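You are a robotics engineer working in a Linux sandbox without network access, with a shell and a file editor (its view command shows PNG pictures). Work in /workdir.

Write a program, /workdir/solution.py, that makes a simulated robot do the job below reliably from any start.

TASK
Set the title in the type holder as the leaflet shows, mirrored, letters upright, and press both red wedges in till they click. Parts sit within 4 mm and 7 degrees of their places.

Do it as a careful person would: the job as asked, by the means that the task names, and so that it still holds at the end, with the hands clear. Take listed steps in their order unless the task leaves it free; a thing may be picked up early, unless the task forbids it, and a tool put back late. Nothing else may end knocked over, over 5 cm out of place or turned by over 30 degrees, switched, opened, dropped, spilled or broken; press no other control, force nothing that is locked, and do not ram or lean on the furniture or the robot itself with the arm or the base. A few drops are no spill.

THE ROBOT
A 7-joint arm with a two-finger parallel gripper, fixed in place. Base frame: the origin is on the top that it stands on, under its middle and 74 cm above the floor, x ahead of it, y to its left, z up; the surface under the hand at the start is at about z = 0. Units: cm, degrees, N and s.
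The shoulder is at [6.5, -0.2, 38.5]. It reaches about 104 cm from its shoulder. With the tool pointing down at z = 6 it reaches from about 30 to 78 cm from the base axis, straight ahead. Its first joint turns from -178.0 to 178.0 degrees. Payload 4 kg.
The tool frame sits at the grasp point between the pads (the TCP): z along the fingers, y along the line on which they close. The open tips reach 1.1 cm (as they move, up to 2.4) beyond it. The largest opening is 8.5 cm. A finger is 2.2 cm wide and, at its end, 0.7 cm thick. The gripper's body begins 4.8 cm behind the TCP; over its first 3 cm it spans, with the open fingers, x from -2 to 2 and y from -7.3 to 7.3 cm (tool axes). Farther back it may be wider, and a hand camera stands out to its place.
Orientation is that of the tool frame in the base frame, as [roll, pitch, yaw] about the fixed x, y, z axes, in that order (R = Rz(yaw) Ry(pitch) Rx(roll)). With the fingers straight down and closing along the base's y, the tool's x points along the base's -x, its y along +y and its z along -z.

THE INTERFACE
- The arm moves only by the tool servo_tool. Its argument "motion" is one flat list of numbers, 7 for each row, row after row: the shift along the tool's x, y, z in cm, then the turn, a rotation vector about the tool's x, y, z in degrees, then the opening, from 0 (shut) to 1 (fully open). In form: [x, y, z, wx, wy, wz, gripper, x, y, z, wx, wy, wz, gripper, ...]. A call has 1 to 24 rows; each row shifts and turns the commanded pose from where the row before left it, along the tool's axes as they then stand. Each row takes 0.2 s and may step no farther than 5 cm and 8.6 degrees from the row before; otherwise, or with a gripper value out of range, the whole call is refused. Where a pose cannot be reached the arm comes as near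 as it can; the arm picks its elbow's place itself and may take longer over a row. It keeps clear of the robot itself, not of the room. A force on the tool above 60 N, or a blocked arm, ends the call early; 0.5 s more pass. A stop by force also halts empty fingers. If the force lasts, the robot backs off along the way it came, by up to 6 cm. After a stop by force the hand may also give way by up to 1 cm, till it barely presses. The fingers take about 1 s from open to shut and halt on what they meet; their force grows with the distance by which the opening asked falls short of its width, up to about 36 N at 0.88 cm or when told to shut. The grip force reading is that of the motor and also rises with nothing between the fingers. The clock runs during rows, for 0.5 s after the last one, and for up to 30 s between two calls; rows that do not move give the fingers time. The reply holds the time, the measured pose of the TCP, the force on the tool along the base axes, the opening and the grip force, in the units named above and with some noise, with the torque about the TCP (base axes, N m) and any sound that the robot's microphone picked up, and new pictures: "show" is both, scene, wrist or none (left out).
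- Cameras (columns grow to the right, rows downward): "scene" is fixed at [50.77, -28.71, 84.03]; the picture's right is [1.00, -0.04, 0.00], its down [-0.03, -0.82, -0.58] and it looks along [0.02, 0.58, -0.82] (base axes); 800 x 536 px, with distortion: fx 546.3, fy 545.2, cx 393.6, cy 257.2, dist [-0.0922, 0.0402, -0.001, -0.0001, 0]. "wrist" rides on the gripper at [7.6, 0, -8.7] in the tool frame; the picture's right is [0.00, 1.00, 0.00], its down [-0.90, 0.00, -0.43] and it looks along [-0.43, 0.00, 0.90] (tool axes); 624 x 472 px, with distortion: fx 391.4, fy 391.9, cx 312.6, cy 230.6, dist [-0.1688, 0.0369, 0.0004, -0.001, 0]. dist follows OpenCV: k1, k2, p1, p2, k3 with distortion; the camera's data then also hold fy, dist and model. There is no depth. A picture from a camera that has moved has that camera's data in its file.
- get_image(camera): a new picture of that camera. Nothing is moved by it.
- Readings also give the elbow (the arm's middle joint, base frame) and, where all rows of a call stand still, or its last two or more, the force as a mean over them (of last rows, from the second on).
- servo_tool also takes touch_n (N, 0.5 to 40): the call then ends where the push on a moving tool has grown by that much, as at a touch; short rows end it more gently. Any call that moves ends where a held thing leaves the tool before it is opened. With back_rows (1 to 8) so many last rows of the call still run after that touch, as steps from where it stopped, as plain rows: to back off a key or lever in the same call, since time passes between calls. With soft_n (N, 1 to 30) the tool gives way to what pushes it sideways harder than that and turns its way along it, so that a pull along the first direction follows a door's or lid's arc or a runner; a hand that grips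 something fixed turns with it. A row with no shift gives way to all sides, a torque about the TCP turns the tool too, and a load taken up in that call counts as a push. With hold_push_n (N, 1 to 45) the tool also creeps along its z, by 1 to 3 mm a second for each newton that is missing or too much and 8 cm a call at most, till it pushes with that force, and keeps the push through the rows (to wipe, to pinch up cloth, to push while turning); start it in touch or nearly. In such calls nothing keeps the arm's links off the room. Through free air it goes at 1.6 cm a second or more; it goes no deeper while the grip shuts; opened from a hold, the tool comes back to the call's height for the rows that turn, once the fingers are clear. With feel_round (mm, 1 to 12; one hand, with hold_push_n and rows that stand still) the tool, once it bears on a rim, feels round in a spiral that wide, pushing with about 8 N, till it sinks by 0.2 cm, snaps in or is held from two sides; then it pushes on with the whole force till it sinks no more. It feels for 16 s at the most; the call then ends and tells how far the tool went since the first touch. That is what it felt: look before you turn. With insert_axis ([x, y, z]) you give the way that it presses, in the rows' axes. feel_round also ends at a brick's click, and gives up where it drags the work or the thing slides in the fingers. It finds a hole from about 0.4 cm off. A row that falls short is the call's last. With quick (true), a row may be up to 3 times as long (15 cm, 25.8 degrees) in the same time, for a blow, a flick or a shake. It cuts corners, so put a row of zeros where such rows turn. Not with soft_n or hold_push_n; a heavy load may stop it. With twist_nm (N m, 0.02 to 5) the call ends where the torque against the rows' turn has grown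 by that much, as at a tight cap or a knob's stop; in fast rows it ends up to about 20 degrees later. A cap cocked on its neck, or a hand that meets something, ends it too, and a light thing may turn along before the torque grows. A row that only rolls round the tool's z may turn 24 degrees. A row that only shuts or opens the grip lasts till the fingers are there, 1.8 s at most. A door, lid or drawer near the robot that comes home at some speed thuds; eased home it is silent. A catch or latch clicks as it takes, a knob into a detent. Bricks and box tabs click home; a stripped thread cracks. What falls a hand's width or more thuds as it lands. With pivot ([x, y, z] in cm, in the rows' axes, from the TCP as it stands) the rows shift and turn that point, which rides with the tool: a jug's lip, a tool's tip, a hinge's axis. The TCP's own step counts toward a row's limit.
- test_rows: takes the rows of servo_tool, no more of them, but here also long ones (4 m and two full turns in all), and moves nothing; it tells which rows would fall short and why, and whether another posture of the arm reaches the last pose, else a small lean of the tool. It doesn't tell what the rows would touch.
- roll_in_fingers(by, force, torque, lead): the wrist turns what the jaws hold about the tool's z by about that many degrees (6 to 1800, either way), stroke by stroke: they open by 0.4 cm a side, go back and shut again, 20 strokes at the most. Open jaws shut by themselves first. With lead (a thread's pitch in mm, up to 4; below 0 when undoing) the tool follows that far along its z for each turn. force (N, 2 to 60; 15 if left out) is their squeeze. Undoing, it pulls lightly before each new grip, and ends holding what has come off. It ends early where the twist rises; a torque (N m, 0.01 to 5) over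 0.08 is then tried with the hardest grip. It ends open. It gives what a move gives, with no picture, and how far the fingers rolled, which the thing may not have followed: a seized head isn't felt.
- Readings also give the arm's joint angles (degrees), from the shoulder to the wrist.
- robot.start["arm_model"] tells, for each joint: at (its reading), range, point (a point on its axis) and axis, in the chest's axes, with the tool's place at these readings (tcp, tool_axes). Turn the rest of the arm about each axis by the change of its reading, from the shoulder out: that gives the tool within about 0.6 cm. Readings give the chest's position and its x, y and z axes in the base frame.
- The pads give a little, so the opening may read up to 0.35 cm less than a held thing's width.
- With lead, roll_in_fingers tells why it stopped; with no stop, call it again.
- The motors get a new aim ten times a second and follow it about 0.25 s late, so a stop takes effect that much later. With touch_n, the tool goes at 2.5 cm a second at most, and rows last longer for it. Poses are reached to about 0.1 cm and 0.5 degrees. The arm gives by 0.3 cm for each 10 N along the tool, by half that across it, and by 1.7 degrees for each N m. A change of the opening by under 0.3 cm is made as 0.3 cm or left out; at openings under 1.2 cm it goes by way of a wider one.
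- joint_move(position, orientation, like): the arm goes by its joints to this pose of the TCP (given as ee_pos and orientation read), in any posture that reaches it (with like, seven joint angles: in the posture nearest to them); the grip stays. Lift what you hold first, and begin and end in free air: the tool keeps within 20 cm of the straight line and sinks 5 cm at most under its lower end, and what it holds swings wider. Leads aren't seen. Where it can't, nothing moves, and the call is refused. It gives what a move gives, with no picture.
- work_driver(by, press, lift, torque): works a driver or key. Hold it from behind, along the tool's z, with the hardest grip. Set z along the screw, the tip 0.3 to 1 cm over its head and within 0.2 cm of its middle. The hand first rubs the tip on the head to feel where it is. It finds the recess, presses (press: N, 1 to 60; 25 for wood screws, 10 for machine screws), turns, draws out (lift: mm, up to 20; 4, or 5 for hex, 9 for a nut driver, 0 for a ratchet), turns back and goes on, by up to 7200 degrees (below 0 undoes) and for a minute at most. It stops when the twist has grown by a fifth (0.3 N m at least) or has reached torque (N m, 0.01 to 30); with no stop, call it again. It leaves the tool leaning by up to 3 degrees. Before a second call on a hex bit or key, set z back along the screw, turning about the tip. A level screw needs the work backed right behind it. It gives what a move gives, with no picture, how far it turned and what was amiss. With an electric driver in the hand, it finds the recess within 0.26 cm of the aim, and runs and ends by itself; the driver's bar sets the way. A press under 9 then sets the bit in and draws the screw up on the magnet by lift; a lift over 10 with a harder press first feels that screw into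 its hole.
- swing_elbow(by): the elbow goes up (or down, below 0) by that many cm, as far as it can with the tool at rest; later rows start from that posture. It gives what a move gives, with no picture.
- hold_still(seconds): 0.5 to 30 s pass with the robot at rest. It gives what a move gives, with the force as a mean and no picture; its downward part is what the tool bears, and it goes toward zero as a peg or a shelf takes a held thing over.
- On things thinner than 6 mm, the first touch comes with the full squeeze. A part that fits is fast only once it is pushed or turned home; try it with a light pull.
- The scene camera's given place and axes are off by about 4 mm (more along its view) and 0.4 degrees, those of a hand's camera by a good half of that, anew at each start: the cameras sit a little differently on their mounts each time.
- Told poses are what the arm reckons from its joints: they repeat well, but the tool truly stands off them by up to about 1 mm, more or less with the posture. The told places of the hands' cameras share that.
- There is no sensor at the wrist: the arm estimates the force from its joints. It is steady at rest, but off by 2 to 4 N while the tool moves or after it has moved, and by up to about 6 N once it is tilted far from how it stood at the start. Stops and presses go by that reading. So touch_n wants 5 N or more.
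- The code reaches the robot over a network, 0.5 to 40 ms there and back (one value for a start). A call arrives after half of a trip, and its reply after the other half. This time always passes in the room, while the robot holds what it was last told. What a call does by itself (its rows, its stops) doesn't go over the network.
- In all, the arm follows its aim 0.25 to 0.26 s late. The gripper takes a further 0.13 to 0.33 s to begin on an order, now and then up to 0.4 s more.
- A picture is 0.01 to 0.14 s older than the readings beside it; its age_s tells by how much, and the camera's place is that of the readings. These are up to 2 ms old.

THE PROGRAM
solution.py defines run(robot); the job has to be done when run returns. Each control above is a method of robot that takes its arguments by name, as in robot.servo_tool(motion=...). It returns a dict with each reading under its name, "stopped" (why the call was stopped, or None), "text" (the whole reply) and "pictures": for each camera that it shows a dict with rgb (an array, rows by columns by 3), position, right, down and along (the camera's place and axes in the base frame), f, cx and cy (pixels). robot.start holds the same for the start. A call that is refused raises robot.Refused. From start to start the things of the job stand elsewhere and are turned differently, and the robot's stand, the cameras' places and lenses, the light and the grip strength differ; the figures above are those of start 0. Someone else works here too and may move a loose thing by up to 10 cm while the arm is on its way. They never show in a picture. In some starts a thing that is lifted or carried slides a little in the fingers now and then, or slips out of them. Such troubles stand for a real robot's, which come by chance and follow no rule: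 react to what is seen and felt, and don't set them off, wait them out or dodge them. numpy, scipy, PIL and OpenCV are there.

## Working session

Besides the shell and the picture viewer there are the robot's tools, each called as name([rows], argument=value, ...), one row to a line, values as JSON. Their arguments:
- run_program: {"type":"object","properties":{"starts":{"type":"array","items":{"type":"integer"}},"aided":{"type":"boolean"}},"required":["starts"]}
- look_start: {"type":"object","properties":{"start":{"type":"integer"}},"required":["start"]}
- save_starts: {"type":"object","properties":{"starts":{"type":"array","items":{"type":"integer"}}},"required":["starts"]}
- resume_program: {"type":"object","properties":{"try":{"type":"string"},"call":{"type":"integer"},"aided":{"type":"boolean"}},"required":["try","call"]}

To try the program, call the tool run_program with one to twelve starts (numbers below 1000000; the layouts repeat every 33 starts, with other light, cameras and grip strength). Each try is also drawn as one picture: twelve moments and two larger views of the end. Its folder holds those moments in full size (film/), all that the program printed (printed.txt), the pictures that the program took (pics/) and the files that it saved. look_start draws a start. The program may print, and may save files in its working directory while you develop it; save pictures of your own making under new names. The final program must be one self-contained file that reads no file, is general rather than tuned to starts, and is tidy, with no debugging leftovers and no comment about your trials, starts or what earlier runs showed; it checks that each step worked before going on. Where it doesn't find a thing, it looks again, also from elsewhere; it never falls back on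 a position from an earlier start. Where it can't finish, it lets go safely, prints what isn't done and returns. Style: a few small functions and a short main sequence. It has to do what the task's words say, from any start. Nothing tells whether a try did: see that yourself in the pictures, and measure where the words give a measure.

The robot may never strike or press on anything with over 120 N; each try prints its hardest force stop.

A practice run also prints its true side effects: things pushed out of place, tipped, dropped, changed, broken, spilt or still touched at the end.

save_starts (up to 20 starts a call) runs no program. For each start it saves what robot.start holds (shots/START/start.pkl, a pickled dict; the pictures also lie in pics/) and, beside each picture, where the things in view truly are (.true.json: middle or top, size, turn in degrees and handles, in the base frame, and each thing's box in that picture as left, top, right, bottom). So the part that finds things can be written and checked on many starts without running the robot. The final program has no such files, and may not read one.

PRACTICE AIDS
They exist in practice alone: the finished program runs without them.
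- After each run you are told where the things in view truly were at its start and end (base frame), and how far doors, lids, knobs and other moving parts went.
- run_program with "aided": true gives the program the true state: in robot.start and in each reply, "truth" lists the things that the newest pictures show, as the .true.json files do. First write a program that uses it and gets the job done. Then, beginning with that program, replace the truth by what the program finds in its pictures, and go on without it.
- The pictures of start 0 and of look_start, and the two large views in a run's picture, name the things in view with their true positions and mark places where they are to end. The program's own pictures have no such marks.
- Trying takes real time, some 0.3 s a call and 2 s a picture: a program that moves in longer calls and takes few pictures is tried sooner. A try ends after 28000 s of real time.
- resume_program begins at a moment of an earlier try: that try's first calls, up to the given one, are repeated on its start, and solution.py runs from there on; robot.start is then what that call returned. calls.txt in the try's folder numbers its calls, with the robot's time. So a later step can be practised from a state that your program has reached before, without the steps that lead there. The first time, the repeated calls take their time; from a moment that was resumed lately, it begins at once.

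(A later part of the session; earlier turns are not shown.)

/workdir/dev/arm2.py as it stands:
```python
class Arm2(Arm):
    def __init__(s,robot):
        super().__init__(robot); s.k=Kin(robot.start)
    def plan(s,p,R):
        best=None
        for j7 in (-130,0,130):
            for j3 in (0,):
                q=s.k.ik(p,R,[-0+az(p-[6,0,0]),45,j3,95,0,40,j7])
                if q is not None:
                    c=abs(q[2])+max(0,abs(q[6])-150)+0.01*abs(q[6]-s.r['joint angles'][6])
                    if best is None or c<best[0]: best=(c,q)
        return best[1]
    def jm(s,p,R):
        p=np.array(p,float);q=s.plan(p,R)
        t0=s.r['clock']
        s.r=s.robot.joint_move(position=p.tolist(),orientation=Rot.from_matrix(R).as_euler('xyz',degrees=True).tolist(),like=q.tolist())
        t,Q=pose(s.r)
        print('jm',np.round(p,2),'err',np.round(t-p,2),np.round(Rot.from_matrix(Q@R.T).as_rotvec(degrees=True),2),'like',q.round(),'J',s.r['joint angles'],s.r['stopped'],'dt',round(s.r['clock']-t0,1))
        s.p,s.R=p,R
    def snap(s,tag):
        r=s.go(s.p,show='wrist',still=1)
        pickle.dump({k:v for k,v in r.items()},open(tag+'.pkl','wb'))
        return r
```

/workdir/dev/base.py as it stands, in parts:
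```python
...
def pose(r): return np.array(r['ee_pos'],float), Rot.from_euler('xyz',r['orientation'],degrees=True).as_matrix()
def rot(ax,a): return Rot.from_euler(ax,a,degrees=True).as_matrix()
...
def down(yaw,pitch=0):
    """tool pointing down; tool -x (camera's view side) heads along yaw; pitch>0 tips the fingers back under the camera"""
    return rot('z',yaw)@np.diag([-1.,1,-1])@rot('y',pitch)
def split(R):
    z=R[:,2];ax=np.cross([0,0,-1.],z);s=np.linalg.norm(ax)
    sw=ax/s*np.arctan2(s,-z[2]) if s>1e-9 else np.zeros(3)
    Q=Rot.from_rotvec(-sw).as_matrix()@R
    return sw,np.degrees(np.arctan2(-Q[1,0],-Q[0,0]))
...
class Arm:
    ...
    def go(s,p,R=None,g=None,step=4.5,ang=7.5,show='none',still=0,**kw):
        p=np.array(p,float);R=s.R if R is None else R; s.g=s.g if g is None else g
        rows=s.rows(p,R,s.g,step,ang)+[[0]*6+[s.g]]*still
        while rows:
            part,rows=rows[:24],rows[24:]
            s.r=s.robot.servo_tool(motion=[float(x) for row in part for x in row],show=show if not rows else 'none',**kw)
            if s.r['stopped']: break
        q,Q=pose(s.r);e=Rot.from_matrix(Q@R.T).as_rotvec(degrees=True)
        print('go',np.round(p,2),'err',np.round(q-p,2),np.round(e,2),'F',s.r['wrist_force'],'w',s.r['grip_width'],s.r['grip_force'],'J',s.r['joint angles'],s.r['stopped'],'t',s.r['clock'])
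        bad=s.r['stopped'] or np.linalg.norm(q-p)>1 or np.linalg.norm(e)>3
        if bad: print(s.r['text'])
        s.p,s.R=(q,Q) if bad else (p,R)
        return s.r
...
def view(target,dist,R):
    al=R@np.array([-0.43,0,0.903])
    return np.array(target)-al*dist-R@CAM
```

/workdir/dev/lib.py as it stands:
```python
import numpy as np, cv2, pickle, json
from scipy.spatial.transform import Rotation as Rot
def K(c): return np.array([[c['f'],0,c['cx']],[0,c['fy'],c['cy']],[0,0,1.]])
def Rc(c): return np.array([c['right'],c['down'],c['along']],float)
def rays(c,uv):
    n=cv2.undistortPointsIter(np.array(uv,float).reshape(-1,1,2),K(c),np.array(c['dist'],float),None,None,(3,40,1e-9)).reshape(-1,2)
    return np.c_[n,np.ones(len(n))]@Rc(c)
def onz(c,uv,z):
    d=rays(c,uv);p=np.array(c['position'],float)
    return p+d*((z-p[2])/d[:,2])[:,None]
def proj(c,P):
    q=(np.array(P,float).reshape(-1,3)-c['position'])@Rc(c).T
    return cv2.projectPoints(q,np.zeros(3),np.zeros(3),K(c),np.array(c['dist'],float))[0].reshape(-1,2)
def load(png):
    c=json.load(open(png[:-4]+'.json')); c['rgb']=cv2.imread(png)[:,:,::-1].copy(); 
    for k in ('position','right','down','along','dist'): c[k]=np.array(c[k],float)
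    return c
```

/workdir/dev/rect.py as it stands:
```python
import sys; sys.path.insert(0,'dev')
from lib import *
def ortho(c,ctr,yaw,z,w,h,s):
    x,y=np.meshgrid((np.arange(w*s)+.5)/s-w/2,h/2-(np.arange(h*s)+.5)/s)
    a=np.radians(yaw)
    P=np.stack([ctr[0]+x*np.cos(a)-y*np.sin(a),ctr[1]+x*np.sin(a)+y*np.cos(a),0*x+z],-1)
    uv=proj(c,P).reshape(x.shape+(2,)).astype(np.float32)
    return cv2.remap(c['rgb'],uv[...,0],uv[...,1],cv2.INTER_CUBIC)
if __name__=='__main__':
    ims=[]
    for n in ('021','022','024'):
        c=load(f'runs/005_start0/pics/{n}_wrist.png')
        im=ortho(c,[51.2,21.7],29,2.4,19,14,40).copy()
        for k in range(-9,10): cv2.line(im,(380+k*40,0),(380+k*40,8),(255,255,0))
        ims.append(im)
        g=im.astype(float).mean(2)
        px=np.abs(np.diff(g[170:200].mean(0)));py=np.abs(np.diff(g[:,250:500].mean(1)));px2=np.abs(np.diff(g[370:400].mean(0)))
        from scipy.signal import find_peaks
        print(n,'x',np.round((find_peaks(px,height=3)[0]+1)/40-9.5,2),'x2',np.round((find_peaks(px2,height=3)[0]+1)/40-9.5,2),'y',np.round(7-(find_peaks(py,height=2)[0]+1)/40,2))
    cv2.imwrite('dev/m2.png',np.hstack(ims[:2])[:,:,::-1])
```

View /workdir/dev/m.png

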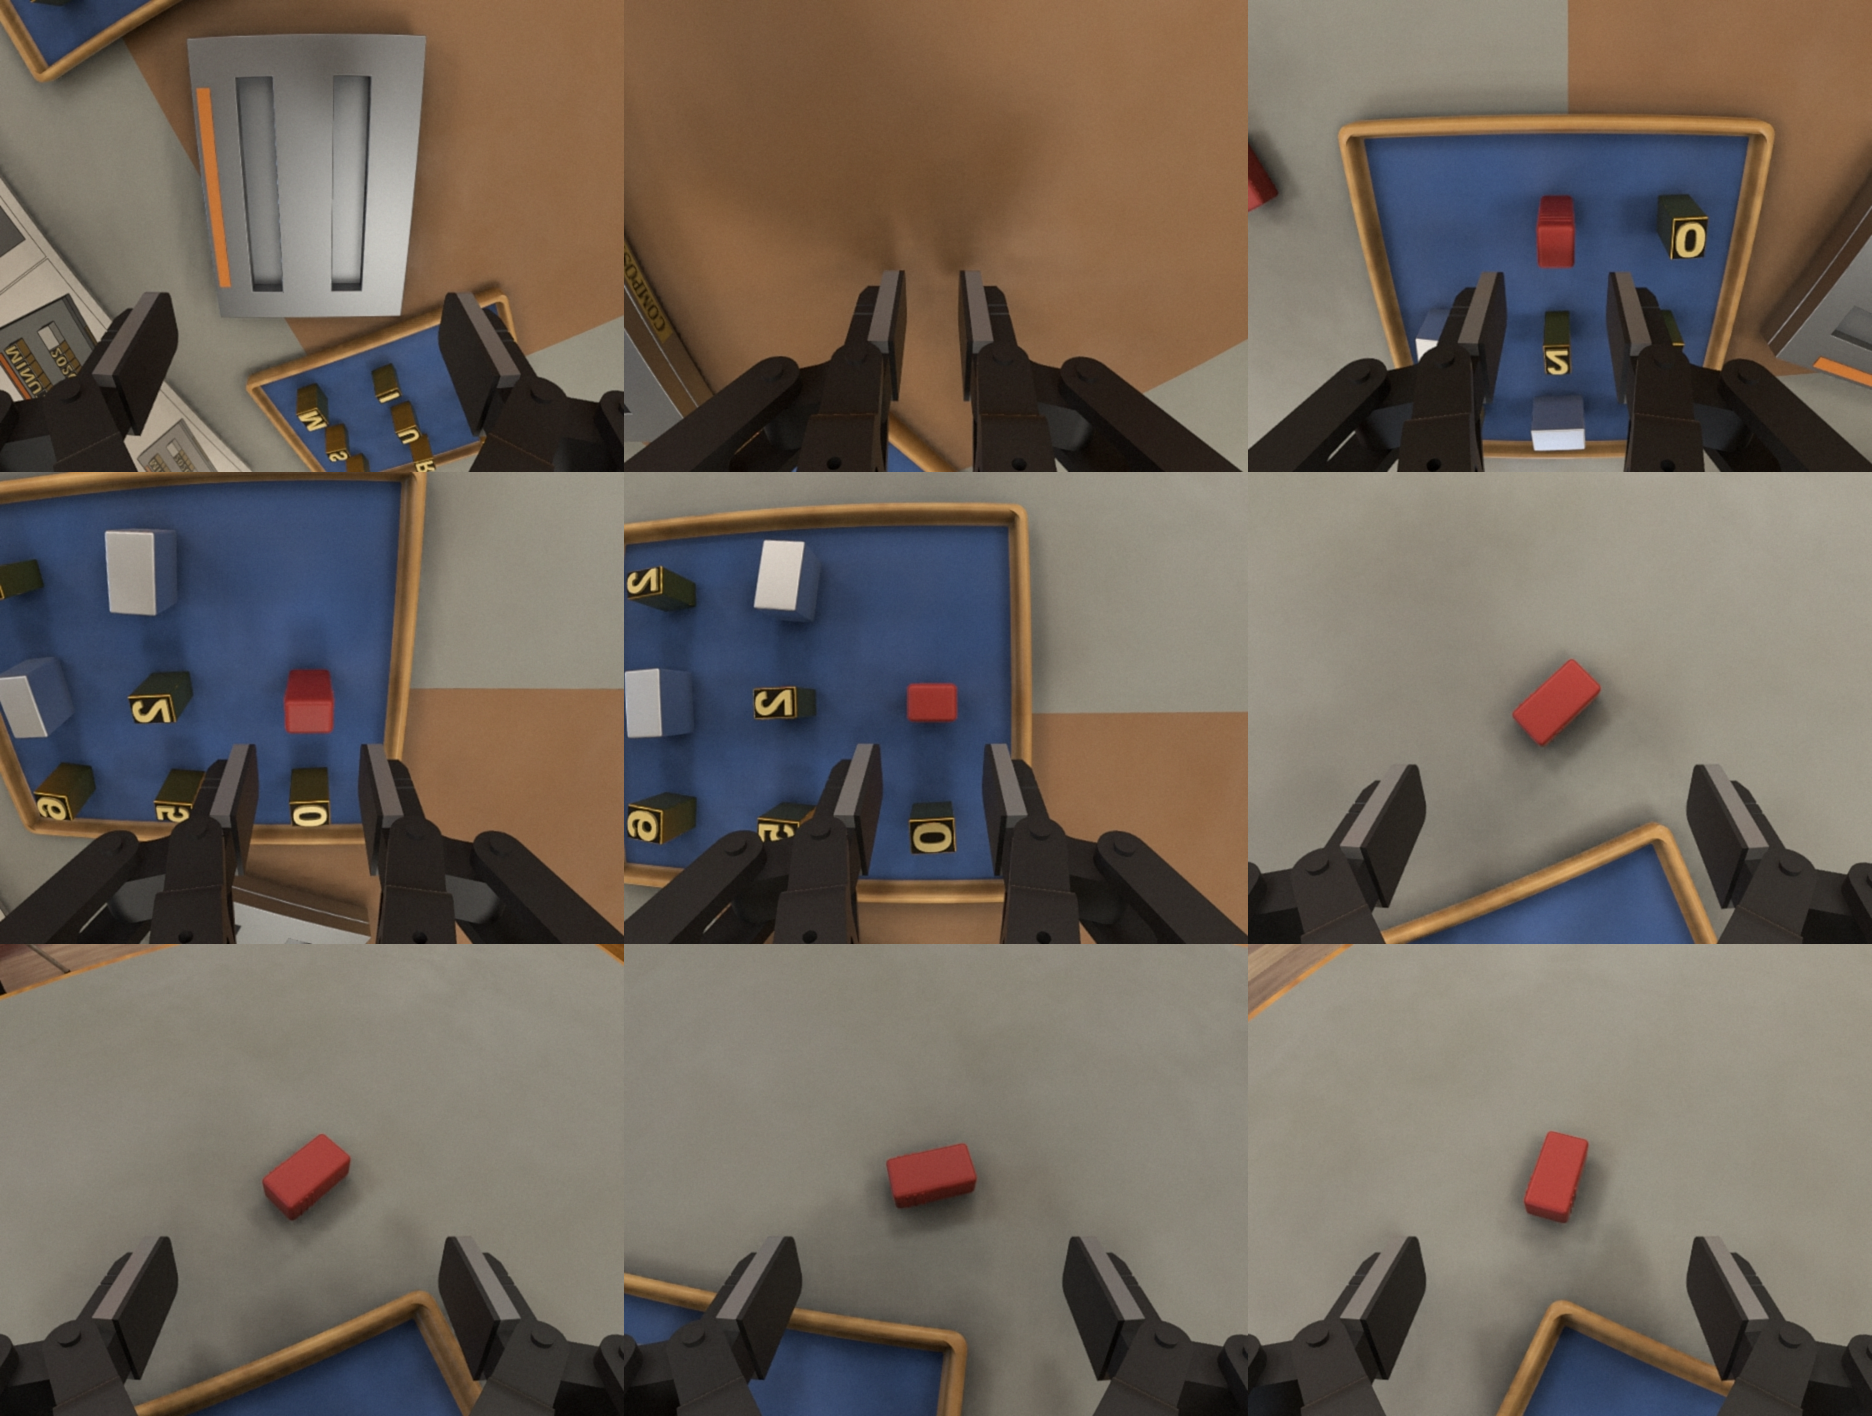

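```bash
cd /workdir; cat > dev/t2.py <<'E'
import sys; sys.path.insert(0,'dev')
from lib import *
from rect import ortho
def ld(n,run='006_start0'): return pickle.load(open(f'runs/{run}/{n}.pkl','rb'))['pictures']['wrist']
row=[];row2=[]
for n in 'l0 l1 l2 l3'.split():
    c=ld(n); row.append(ortho(c,[79,46.3],-16,1.4,5,4,80))
    uv=proj(c,[79,46.3,.7])[0].astype(int); im=c['rgb'][uv[1]-50:uv[1]+50,uv[0]-50:uv[0]+50].astype(float)
    row2.append(cv2.resize(np.clip((im-15)*1.7,0,255).astype(np.uint8),(400,400),interpolation=cv2.INTER_CUBIC))
cv2.imwrite('dev/m.png',np.vstack([np.hstack(row),np.hstack(row2)])[:,:,::-1])
E
python3 dev/t2.py
```

```text
(no output)
```

View /workdir/dev/m.png

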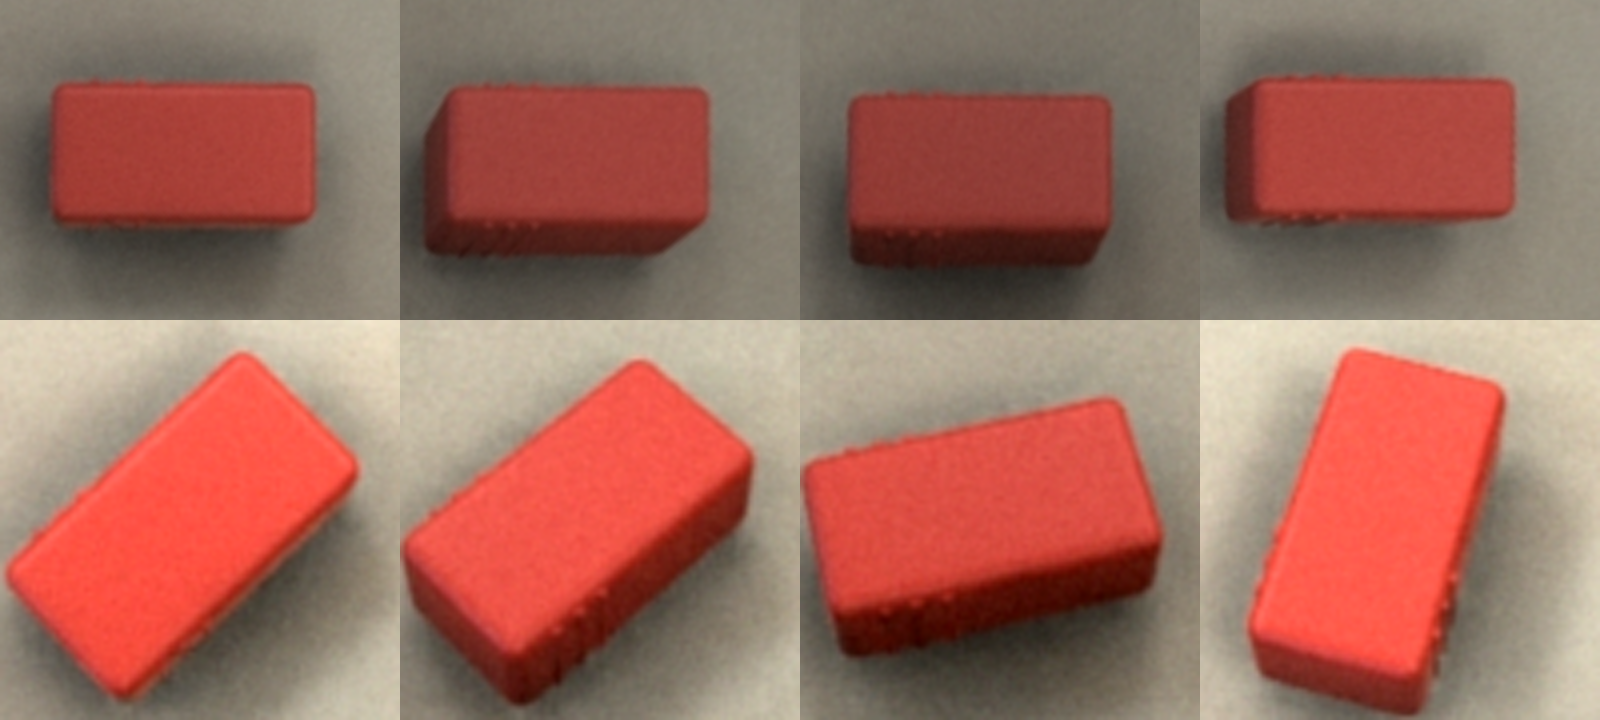

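```bash
cd /workdir; cat > dev/vis.py <<'E'
import numpy as np, cv2, pickle
from scipy.spatial.transform import Rotation as Rot
from scipy.optimize import least_squares
np.set_printoptions(suppress=True,linewidth=200,precision=3)
def frame(p=(0,0,0),R=np.eye(3)):
    T=np.eye(4);T[:3,:3]=R;T[:3,3]=p;return T
def turn(x=0,y=0,z=0): return frame(R=Rot.from_rotvec([x,y,z],degrees=True).as_matrix())
def nudge(v): return frame(v[:3])@turn(*v[3:])
def apply(T,P): return np.asarray(P)@T[:3,:3].T+T[:3,3]
class View:
    def __init__(s,pic,fix=np.eye(4)):
        s.rgb=pic['rgb'].astype(np.float32);s.pic=pic
        s.told=frame(pic['position'],Rot.from_matrix(np.array([pic['right'],pic['down'],pic['along']]).T).as_matrix())
        s.T=s.told@fix
    def project(s,P,T=None):
        q=apply(np.linalg.inv(s.T if T is None else T),P);x,y=q[...,0]/q[...,2],q[...,1]/q[...,2]
        k1,k2,p1,p2,k3=s.pic['dist'];r=x*x+y*y;g=1+r*(k1+r*(k2+r*k3))
        return np.stack([s.pic['cx']+s.pic['f']*(x*g+2*p1*x*y+p2*(r+2*x*x)),s.pic['cy']+s.pic['fy']*(y*g+p1*(r+2*y*y)+2*p2*x*y)],-1)
    def sample(s,uv,img=None):
        uv=uv.astype(np.float32)
        return cv2.remap(s.rgb if img is None else img,uv[...,0],uv[...,1],cv2.INTER_CUBIC,borderMode=cv2.BORDER_REPLICATE)
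def outline(x0,x1,y0,y1,z,step=.4,end=.25):
    c=np.array([[x0,y0,z],[x1,y0,z],[x1,y1,z],[x0,y1,z]],float);P=[];D=[];I=[]
    for i in range(4):
        a,b=c[i],c[(i+1)%4];L=np.linalg.norm(b-a);d=(b-a)/L
        for t in np.linspace(end,L-end,max(2,int(L/step))): P.append(a+t*d);D.append(d);I.append(i)
    return np.array(P),np.array(D),np.array(I)
def find_edges(v,P,D,reach,sign):
    uv=v.project(P);t=v.project(P+.05*D)-uv;t/=np.linalg.norm(t,axis=1)[:,None];n=np.c_[-t[:,1],t[:,0]]
    s=np.arange(-reach-1,reach+1.01,.5)
    prof=np.mean([v.sample(uv[:,None]+n[:,None]*s[:,None]+k*t[:,None]) for k in (-3,-1.5,0,1.5,3)],0)
    g=prof[:,2:]-prof[:,:-2];m=np.linalg.norm(g,axis=2)
    m=np.where(sign[:,None]!=0,np.maximum(0,sign[:,None]*g.sum(2)/1.73),m)
    k=m[:,1:-1].argmax(1)+1;i=np.arange(len(k));a,b,c=m[i,k-1],m[i,k],m[i,k+1]
    off=s[k+1]+.25*(a-c)/np.minimum(a-2*b+c,-1e-6)
    ok=(b>=a)&(b>=c)&(b>5)&(uv[:,0]>5)&(uv[:,1]>5)&(uv[:,0]<v.rgb.shape[1]-5)&(uv[:,1]<v.rgb.shape[0]-5)
    return uv+n*off[:,None],n,ok,b
E
cat > dev/t3.py <<'E'
exec(open('dev/vis.py').read())
def ld(n,run='006_start0'): return pickle.load(open(f'runs/{run}/{n}.pkl','rb'))['pictures']['wrist']
V=[View(ld(f'cal{i}')) for i in range(6)]
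def model(g,base=None):
    L,w,y1,y2,sl,s0,s1,sx=g
    R=[(-8.5,8.5,-6,6),(-L/2+sx,L/2+sx,y1-w/2,y1+w/2),(-L/2+sx,L/2+sx,y2-w/2,y2+w/2),(-sl/2,sl/2,s0,s1)]
    return R
g0=np.array([12.95,1.92,2.85,-2.15,12,5.15,5.85,0])
O=[outline(*r,0) for r in model(g0)]
P0=np.vstack([o[0] for o in O]);D=np.vstack([o[1] for o in O]);I=np.concatenate([o[2]+4*k for k,o in enumerate(O)])
sign=np.where((I>=4)&(I<12),1,0)
def pts(g):
    P=P0.copy();d=np.array(model(g))-np.array(model(g0))
    for k in range(4):
        P[I==4*k,1]+=d[k,2];P[I==4*k+1,0]+=d[k,1];P[I==4*k+2,1]+=d[k,3];P[I==4*k+3,0]+=d[k,0]
    return P
x=np.r_[np.zeros(6),51.2,21.7,29,g0]
def H(x): return frame([x[6],x[7],2.4])@turn(z=x[8])
for reach in (9,6,4,3,2,2):
    obs=[]
    for v in V:
        v.T=v.told@nudge(x[:6]);obs.append(find_edges(v,apply(H(x),pts(x[9:])),D@H(x)[:3,:3].T,reach,sign))
    def res(x):
        W=apply(H(x),pts(x[9:]))
        return np.concatenate([(((v.project(W,v.told@nudge(x[:6]))-u)*n).sum(1))[ok] for v,(u,n,ok,b) in zip(V,obs)])
    r=least_squares(res,x,loss='cauchy',f_scale=.4);x=r.x
    print(reach,x,np.median(np.abs(r.fun)),len(r.fun))
W=apply(H(x),pts(x[9:]));ims=[]
for v,(u,n,ok,b) in zip(V,obs):
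    e=((v.project(W,v.told@nudge(x[:6]))-u)*n).sum(1)
    print(np.array([np.median(e[ok&(I==k)]) if (ok&(I==k)).any() else np.nan for k in range(16)]).round(2))
    rr=least_squares(lambda y:(((v.project(apply(H(np.r_[x[:6],y]),pts(x[9:])),v.told@nudge(x[:6]))-u)*n).sum(1))[ok],x[6:9],loss='cauchy',f_scale=.4);print('   ',rr.x-x[6:9])
    im=v.rgb.astype(np.uint8).copy()
    for p,o,ee in zip(u,ok,e):
        if o: cv2.circle(im,tuple(np.round(p).astype(int)),1,(0,255,0) if abs(ee)<.7 else (255,0,0),-1)
    ims.append(im)
cv2.imwrite('dev/m.png',np.vstack([np.hstack(ims[:3]),np.hstack(ims[3:])])[:,:,::-1])
E
python3 dev/t3.py
```

```text
9 [ 0.324  0.001 -0.264  0.149 -0.44   0.046 51.194 21.746 29.283 12.95   1.941  2.7   -2.309 12.085  5.056  5.998 -0.007] 0.24123376385456374 2069
6 [ 0.321 -0.005 -0.265  0.135 -0.43   0.023 51.193 21.746 29.304 12.95   1.943  2.7   -2.309 12.092  5.055  5.997 -0.006] 0.24195394804069742 2080
4 [ 0.328 -0.005 -0.264  0.137 -0.448  0.043 51.193 21.746 29.277 12.949  1.942  2.698 -2.31  12.091  5.053  5.998 -0.006] 0.22671928307069777 2005
3 [ 0.333 -0.005 -0.264  0.135 -0.463  0.084 51.193 21.747 29.231 12.949  1.942  2.698 -2.31  12.089  5.052  5.999 -0.006] 0.22167179334733078 1990
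2 [ 0.335 -0.003 -0.263  0.142 -0.467  0.098 51.193 21.747 29.214 12.948  1.942  2.697 -2.311 12.088  5.051  5.999 -0.006] 0.21861223198826082 1994
2 [ 0.335 -0.002 -0.263  0.143 -0.467  0.096 51.193 21.747 29.215 12.948  1.942  2.697 -2.311 12.09   5.051  5.999 -0.006] 0.2199498837439338 1994
[-0.22  0.1   0.31  0.1   0.07  0.01  0.77  0.38 -0.38  0.29  0.36  0.15  0.48  0.18  0.21 -0.3 ]
    [ 0.005 -0.014 -0.024]
[ 0.39 -0.17 -0.19 -0.01 -0.33 -0.54  0.05  0.02 -0.06 -0.64 -0.74  0.08  0.1   0.45 -0.21 -0.87]
    [ 0.003  0.012 -0.073]
[-0.12 -0.27  0.14  0.11 -0.01 -0.24 -0.74  0.17  0.1  -0.13  0.01  0.07 -1.11 -0.42  0.12  0.33]
    [0.012 0.003 0.003]
[-0.11 -0.33  0.02  0.13  0.23 -0.39  0.09  0.16  0.07 -0.5  -0.38  0.04 -0.31 -0.27 -0.04  0.09]
    [0.015 0.006 0.075]
[ 0.22  0.29 -0.13 -0.5   0.26  0.46  0.09 -0.5   0.01  0.42 -0.22 -0.65  0.06  0.74 -0.15 -1.14]
    [-0.022 -0.006  0.019]
[ 0.02  0.15  0.04 -0.14  0.19  0.28  0.2  -0.19 -0.09  0.38 -0.08 -0.45  0.33  0.58  0.04 -0.64]
    [-0.01  -0.004  0.008]
```

View /workdir/dev/m.png

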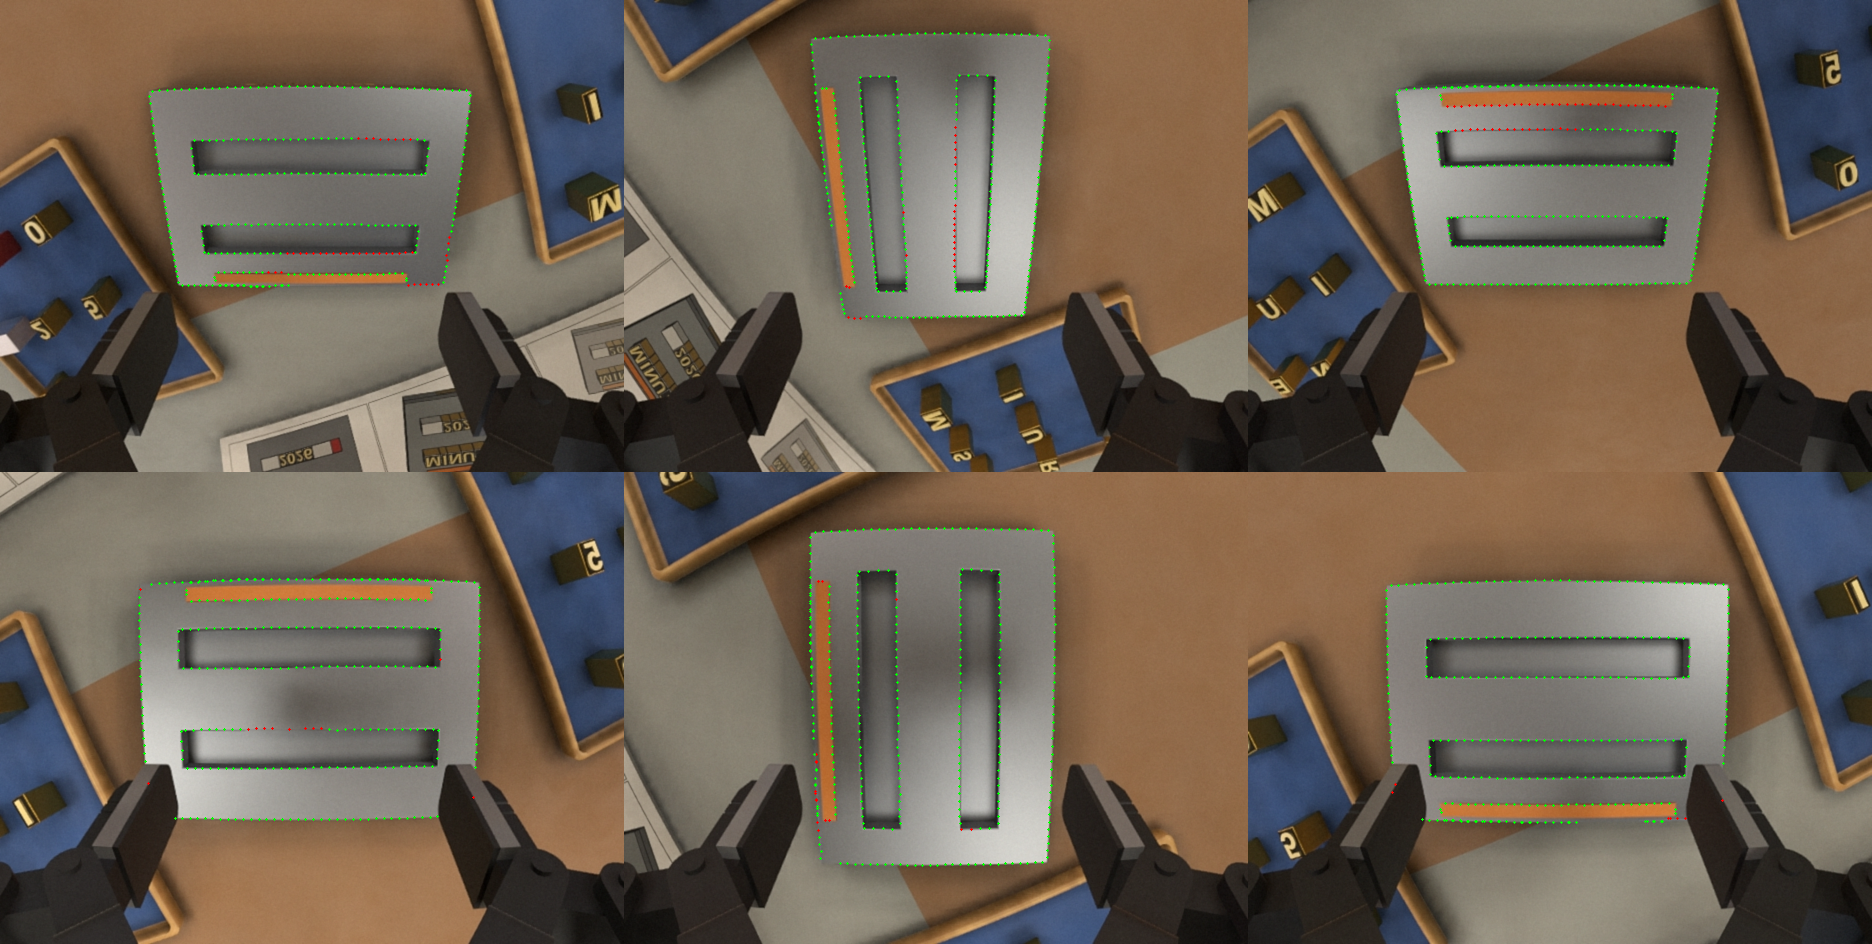

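```bash
cd /workdir; python3 - <<'E'
import json,collections
S=collections.defaultdict(set)
for i in range(36):
    for t in json.load(open(f'shots/{i}/pics/000_scene.true.json'))['things']: S[t['name']].add(tuple(t['size']))
print(dict(S))
E
cat dev/base.py dev/kin.py dev/arm2.py | sed "s/^        print('go'/        s.quiet or print('go'/; s/s.g=1.0/s.g=1.0;s.quiet=False/; s/if bad: print(s.r\['text'\])/pass/" > solution.py; cat >> solution.py <<'E'
def run(robot):
    a=Arm2(robot)
    a.go(a.p+[0,0,3])
    T={}
    for t in robot.start['truth']: T.setdefault(t['name'],[]).append(t)
    H=np.array([51.193,21.747,2.4]);hy=29.25;Hx=rot('z',hy)
    a.jm([45,20,34],down(200))
    x=12.95/2
    for k,(n,w) in enumerate((('letter m type',2.2),('letter i type',1.0),('letter n type',1.8),('letter u type',1.7),('letter t type',1.6),('letter e type',1.5),('letter s type',1.4),('locking wedge',1.4))):
        t=T[n][0];top=t['foot_top_z'][1];h=t['size'][2];ex=rot('z',t['yaw'])[:,0]
        off=max(0,1.25-w/2);dep=0.9 if h<3 else 1.3
        lean=20 if n[7]=='t' else (-5 if h>3 else 0)
        if n[7]=='t': lean=0
        lean=0
        g=np.array([*t['centre'][:2],top-dep+2.38])-off*ex
        R=down(t['yaw']+180,0)
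        a.g=3.4/8.5
        try: a.jm(g+[0,0,9],R)
        except TypeError:
            a.go(g+[0,0,9],R)
        a.go(g+[0,0,2.5],R,still=1);a.snap(f'pre{k}')
        a.go(g,step=1,touch_n=8)
        a.go(g,g=0,still=6);a.snap(f'shut{k}')
        a.go(g+[0,0,9])
        R=down(hy+180)
        gap=0.15 if k==7 else 0.4 if k<6 else 0.8
        P=lambda xx,zb: H+Hx@[xx-off,2.7,zb+h-dep+2.38]
        a.jm(P(x-w/2-gap,8),R)
        a.go(P(x-w/2-gap,0.5),still=2);a.snap(f'hov{k}')
        r=a.go(P(x-w/2-gap,-2.0),step=0.25,touch_n=6);print(r['text'].split('\n')[-4:-2],(Hx.T@(pose(r)[0]-H))-[-off,0,h-dep+2.38])
        r=a.snap(f'in{k}')
        if k<7:
            a.go(a.p+[0,0,0.08])
            r=a.go(a.p+Hx@[gap+0.5,0,0],step=0.1,touch_n=5);e=(Hx.T@(pose(r)[0]-H))-[-off,0,h-dep+2.38];print('slid to',e,'expected',x-w/2)
            a.snap(f'sl{k}')
        a.go(a.p,g=2.8/8.5,still=4)
        a.go(a.p+[0,0,3]);r=a.snap(f'rel{k}')
        print([(u['name'],(Hx.T@(u['centre']-H)).round(2),u['yaw'],u['tilt']) for u in r['truth'] if u['name'] in (n,'type holder')])
        if k==7:
            a.go(a.p,g=0,still=6)
            r=a.go(P(x-w/2-gap,-2.0)+Hx@[off,0,dep],step=0.2,touch_n=40);print(r['text'])
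            print(robot.hold_still(seconds=0.5)['text'])
            a.go(a.p+[0,0,3]);r=a.snap(f'clk')
            print([(u['name'],(Hx.T@(u['centre']-H)).round(2),u['yaw'],u['tilt'],u['foot_top_z']) for u in r['truth']])
        a.go(a.p+[0,0,7])
        x-=w
    R=down(hy+90,20)
    a.g=1
    a.jm(view(H,22,R),R);a.snap('end')
E
```

```text
{'type holder': {(17.0, 12.0, 2.4)}, 'letter m type': {(2.2, 1.8, 2.8)}, 'letter i type': {(1.0, 1.8, 2.8)}, 'letter n type': {(1.8, 1.8, 2.8)}, 'letter u type': {(1.7, 1.8, 2.8)}, 'letter t type': {(1.6, 1.8, 2.8)}, 'letter e type': {(1.5, 1.8, 2.8)}, 'letter s type': {(1.4, 1.8, 2.8)}, 'spacer block': {(2.9, 1.8, 2.5)}, 'figure two type': {(1.2, 1.8, 2.8)}, 'figure zero type': {(1.4, 1.8, 2.8)}, 'figure six type': {(1.5, 1.8, 2.8)}, 'locking wedge': {(1.4, 1.8, 3.4)}}
```

run_program(starts=[0], aided=true)

```text
start 0: the program ran to its end; ended at 256 s after 158 calls; force stops 0; side effects: none; picture: runs/007_start0/film.png
truly, at the start (base frame, cm): type holder middle [51.2, 21.7, 1.2], turned 29.0 degrees; letter m type middle [35.6, 12.9, 1.9], turned 55.0 degrees; letter i type middle [40.6, 9.2, 1.9], turned 58.0 degrees; letter n type middle [42.4, 1.3, 1.9], turned 55.0 degrees; letter u type middle [37.5, 5.1, 1.9], turned 56.0 degrees; letter t type middle [29.4, 4.6, 1.9], turned 58.0 degrees; letter e type middle [39.3, -2.8, 1.9], turned 49.0 degrees; letter s type middle [32.5, 8.8, 1.9], turned 49.0 degrees; spacer block middle [58.3, 43.2, 1.8], turned 56.0 degrees; figure two type middle [61.4, 47.3, 1.9], turned 58.0 degrees; figure zero type middle [65.1, 31.6, 1.9], turned 56.0 degrees; figure two type middle [63.3, 39.5, 1.9], turned 55.0 degrees; figure six type middle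 [55.2, 39.0, 1.9], turned 47.0 degrees; spacer block middle [66.4, 43.6, 1.8], turned 47.0 degrees; locking wedge middle [68.2, 35.7, 2.2], turned 53.0 degrees; locking wedge middle [79.0, 46.3, 0.7], turned -16.0 degrees
truly, at the end (base frame, cm): type holder middle [51.2, 21.7, 1.2], turned 29.0 degrees; letter m type middle [54.5, 26.7, 2.8], turned 30.0 degrees; letter i type middle [55.0, 18.2, 2.9], turned -19.0 degrees; letter n type middle [52.5, 25.6, 2.8], turned 29.0 degrees; letter u type middle [50.9, 24.6, 2.8], turned 29.0 degrees; letter t type middle [49.5, 23.8, 2.8], turned 29.0 degrees; letter e type middle [48.1, 23.0, 2.8], turned 29.0 degrees; letter s type middle [46.8, 22.4, 2.8], turned 29.0 degrees; spacer block middle [58.3, 43.2, 1.8], turned 56.0 degrees; figure two type middle [61.4, 47.3, 1.9], turned 58.0 degrees; figure zero type middle [65.1, 31.6, 1.9], turned 56.0 degrees; figure two type middle [63.3, 39.5, 1.9], turned 55.0 degrees; figure six type middle [55.2, 39.0, 1.9], turned 47.0 degrees; spacer block middle [66.4, 43.6, 1.8], turned 47.0 degrees; locking wedge middle [45.3, 21.6, 3.1], turned 30.0 degrees; locking wedge middle [79.0, 46.3, 0.7], turned -16.0 degrees
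 [33.71, 14.5, 66.71]
joints allow a turn about the tool's z of: [230.0, -230.0]
chest position: [-0.01, -0.01, 38.46]
chest axes: [[1.0, 0.0, 0.0004], [0.0, 1.0, 0.0002], [-0.0004, -0.0002, 1.0]]
clock: 244.5
ee_pos: [44.9, 21.28, 7.17]
orientation: [180.0, 0.0, 29.4]
wrist_force: [-6.3, -3.9, 24.2]
mean force: [-6.26, -3.91, 24.29]
wrist_torque: [-0.38, 0.23, 0.11]
grip_width: 0.0
grip_force: 25.7
joint angles: [28.7, 47.9, 0.2, 107.4, -0.2, 24.8, 1.1]
elbow: [33.71, 14.5, 66.71]
chest position: [-0.01, -0.01, 38.46]
chest axes: [[1.0, 0.0, 0.0004], [0.0, 1.0, 0.0002], [-0.0004, -0.0002, 1.0]]
go [44.9  21.28 10.17] err [-0.01  0.06 -1.08] [ 0.05 -0.09 -0.  ] F [1.3, 0.8, -0.7] w 0.0 28.4 J [28.7, 45.4, 0.1, 107.5, -0.2, 27.0, 1.0] None t 245.2
go [44.89 21.34  9.09] err [-0.01 -0.03  0.04] [0. 0. 0.] F [1.3, 0.9, -1.4] w 0.0 28.8 J [28.6, 45.3, 0.1, 107.5, -0.2, 27.1, 1.0] None t 246.2
[('type holder', array([-0.02, -0.04, -1.2 ]), 29.0, 0, [0.0, 2.4]), ('letter m type', array([5.31, 2.71, 0.4 ]), 30.0, 0, [1.4, 4.2]), ('letter i type', array([ 1.59, -4.95,  0.5 ]), -19.0, 90, [2.4, 3.4]), ('letter n type', array([3.02, 2.72, 0.4 ]), 29.0, 0, [1.4, 4.2]), ('letter u type', array([1.14, 2.63, 0.4 ]), 29.0, 0, [1.4, 4.2]), ('letter t type', array([-0.47,  2.62,  0.4 ]), 29.0, 0, [1.4, 4.2]), ('letter e type', array([-2.09,  2.6 ,  0.4 ]), 29.0, 0, [1.4, 4.2]), ('letter s type', array([-3.51,  2.72,  0.4 ]), 29.0, 0, [1.4, 4.2]), ('spacer block', array([16.68, 15.25, -0.6 ]), 56.0, 0, [0.5, 3.0]), ('figure two type', array([21.39, 17.31, -0.5 ]), 58.0, 0, [0.5, 3.3]), ('figure zero type', array([16.95,  1.8 , -0.5 ]), 56.0, 0, [0.5, 3.3]), ('figure two type', array([19.24,  9.57, -0.5 ]), 55.0, 0, [0.5, 3.3]), ('figure six type', array([11.93, 13.1 , -0.5 ]), 47.0, 0, [0.5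, 3.3]), ('spacer block', array([23.95, 11.64, -0.6 ]), 47.0, 0, [0.5, 3.0]), ('locking wedge', array([-5.21,  2.75,  0.7 ]), 30.0, 0, [1.4, 4.8]), ('locking wedge', array([36.26,  7.84, -1.7 ]), -16.0, 90, [0.0, 1.4])]
go [44.89 21.34 16.09] err [ 0.05 -0.01  0.06] [ 0.05 -0.09 -0.  ] F [0.9, -0.1, -1.1] w 0.0 28.9 J [28.5, 36.9, 0.0, 105.9, 0.0, 37.0, 0.9] None t 247.1
jm [50.18 23.55 13.53] err [0.04 0.02 0.02] [ 0.09 -0.16  0.02] like [  41.   47.    2.   93.   26.   46. -120.] J [42.4, 47.3, 4.1, 93.4, 23.9, 45.4, -118.1] None dt 6.7
go [50.18 23.55 13.53] err [0.04 0.02 0.01] [ 0.09 -0.16  0.02] F [1.1, 0.4, 0.3] w 8.51 0.1 J [42.4, 47.3, 4.1, 93.4, 23.9, 45.3, -118.1] None t 256.0
```

```bash
cd /workdir; python3 - <<'E'
import re
for l in open('runs/007_start0/printed.txt'):
    l=l.rstrip()
    if l.startswith('go'):
        m=re.match(r'go (\[.*?\]) err (\[.*?\]) (\[.*?\]) F (\[.*?\]) w (\S+) (\S+) J \[.*?\] (.*) t (\S+)',l)
        if m and m[7]!='None': print('   STOP',m[2],m[4],m[5],m[6],m[7][:75])
    elif l.startswith(('slid',"[('","['",'sound','stopped')) or 'click' in l: print(re.sub(r"\['chest.*?'\] |\['.*?'\] ",'',l)[:230])
E
python3 -c "
import cv2,pickle,numpy as np
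ims=[pickle.load(open(f'runs/007_start0/{n}.pkl','rb'))['pictures']['wrist']['rgb'][:,:,::-1] for n in 'pre1 shut1 hov1 hov2 sl2 hov7 in7 clk end'.split()]
cv2.imwrite('dev/m.png',np.vstack([np.hstack(ims[k:k+3]) for k in (0,3,6)]))
for k in range(8): print([pickle.load(open(f'runs/007_start0/{n}{k}.pkl','rb'))['grip_width'] for n in ('shut','hov','in')])
"
```

```text
   STOP [0.03 0.03 1.11] [-0.3, 0.1, 0.8] 1.81 35.5 stopped in row 8: the force on the tool changed by as much as was asked; th
   STOP [-0.54 -0.31  0.03] [-1.3, 0.6, -0.5] 1.81 36.1 stopped in row 8: the force on the tool changed by as much as was asked; th
slid to [ 5.29424616  2.70420957 -0.78      ] expected 5.375
[('type holder', array([-0.02, -0.04, -1.2 ]), 29.0, 0), ('letter m type', array([5.31, 2.71, 0.4 ]), 29.0, 0)]
['elbow: [36.99, 16.6, 61.59]', "joints allow a turn about the tool's z of: [230.0, -220.0]"] [ 3.47705764  2.8086108  -2.02      ]
   STOP [-0.38 -0.16 -0.02] [-1.0, -0.2, -0.4] 0.0 27.3 stopped in row 7: the force on the tool changed by as much as was asked; th
slid to [ 3.86828813  2.74997039 -1.94      ] expected 3.7749999999999995
[('type holder', array([-0.02, -0.04, -1.2 ]), 29.0, 0), ('letter i type', array([ 1.59, -4.95,  0.5 ]), -3.0, 90)]
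   STOP [0.05 0.04 1.02] [-0.7, 0.0, 0.6] 1.81 36.0 stopped in row 9: the force on the tool changed by as much as was asked; th
slid to [ 2.88545376  2.7325322  -0.98      ] expected 2.3749999999999996
[('type holder', array([-0.02, -0.04, -1.2 ]), 29.0, 0), ('letter n type', array([2.89, 2.68, 0.4 ]), 29.0, 0)]
   STOP [ 0.02 -0.01  0.99] [-0.7, 0.2, 1.6] 1.81 35.5 stopped in row 8: the force on the tool changed by as much as was asked; th
slid to [ 1.14890839  2.63275411 -0.95      ] expected 0.6249999999999994
[('type holder', array([-0.02, -0.04, -1.2 ]), 29.0, 0), ('letter u type', array([1.14, 2.63, 0.4 ]), 29.0, 0)]
   STOP [ 0.01 -0.02  1.  ] [-0.2, 0.3, 1.1] 1.81 35.7 stopped in row 9: the force on the tool changed by as much as was asked; th
slid to [-0.53284117  2.65128671 -0.96      ] expected -1.0250000000000006
[('type holder', array([-0.02, -0.04, -1.2 ]), 29.0, 0), ('letter t type', array([-0.47,  2.62,  0.4 ]), 29.0, 0)]
   STOP [ 0.01 -0.    0.99] [-0.4, 0.1, 1.0] 1.81 36.5 stopped in row 9: the force on the tool changed by as much as was asked; th
slid to [-2.10291007  2.66458199 -0.93      ] expected -2.5750000000000006
[('type holder', array([-0.02, -0.04, -1.2 ]), 29.0, 0), ('letter e type', array([-2.09,  2.6 ,  0.4 ]), 29.0, 0)]
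   STOP [0.01 0.01 1.08] [0.2, 0.5, 0.9] 1.81 35.2 stopped in row 8: the force on the tool changed by as much as was asked; th
slid to [-3.57281454  2.71347346 -0.88      ] expected -4.025
[('type holder', array([-0.02, -0.04, -1.2 ]), 29.0, 0), ('letter s type', array([-3.51,  2.72,  0.4 ]), 29.0, 0)]
   STOP [0.05 0.04 1.12] [-0.4, 0.3, 1.7] 1.81 36.1 stopped in row 8: the force on the tool changed by as much as was asked; th
[('type holder', array([-0.02, -0.04, -1.2 ]), 29.0, 0), ('locking wedge', array([-5.44,  2.76,  0.8 ]), 29.0, 0), ('locking wedge', array([36.26,  7.84, -1.7 ]), -16.0, 90)]
[('type holder', array([-0.02, -0.04, -1.2 ]), 29.0, 0, [0.0, 2.4]), ('letter m type', array([5.31, 2.71, 0.4 ]), 30.0, 0, [1.4, 4.2]), ('letter i type', array([ 1.59, -4.95,  0.5 ]), -19.0, 90, [2.4, 3.4]), ('letter n type', arra
[1.81, 1.81, 1.81]
[1.81, 0.0, 0.0]
[1.81, 1.81, 1.81]
[1.81, 1.81, 1.81]
[1.81, 1.81, 1.81]
[1.81, 1.81, 1.81]
[1.81, 1.81, 1.81]
[1.81, 1.81, 1.81]
```

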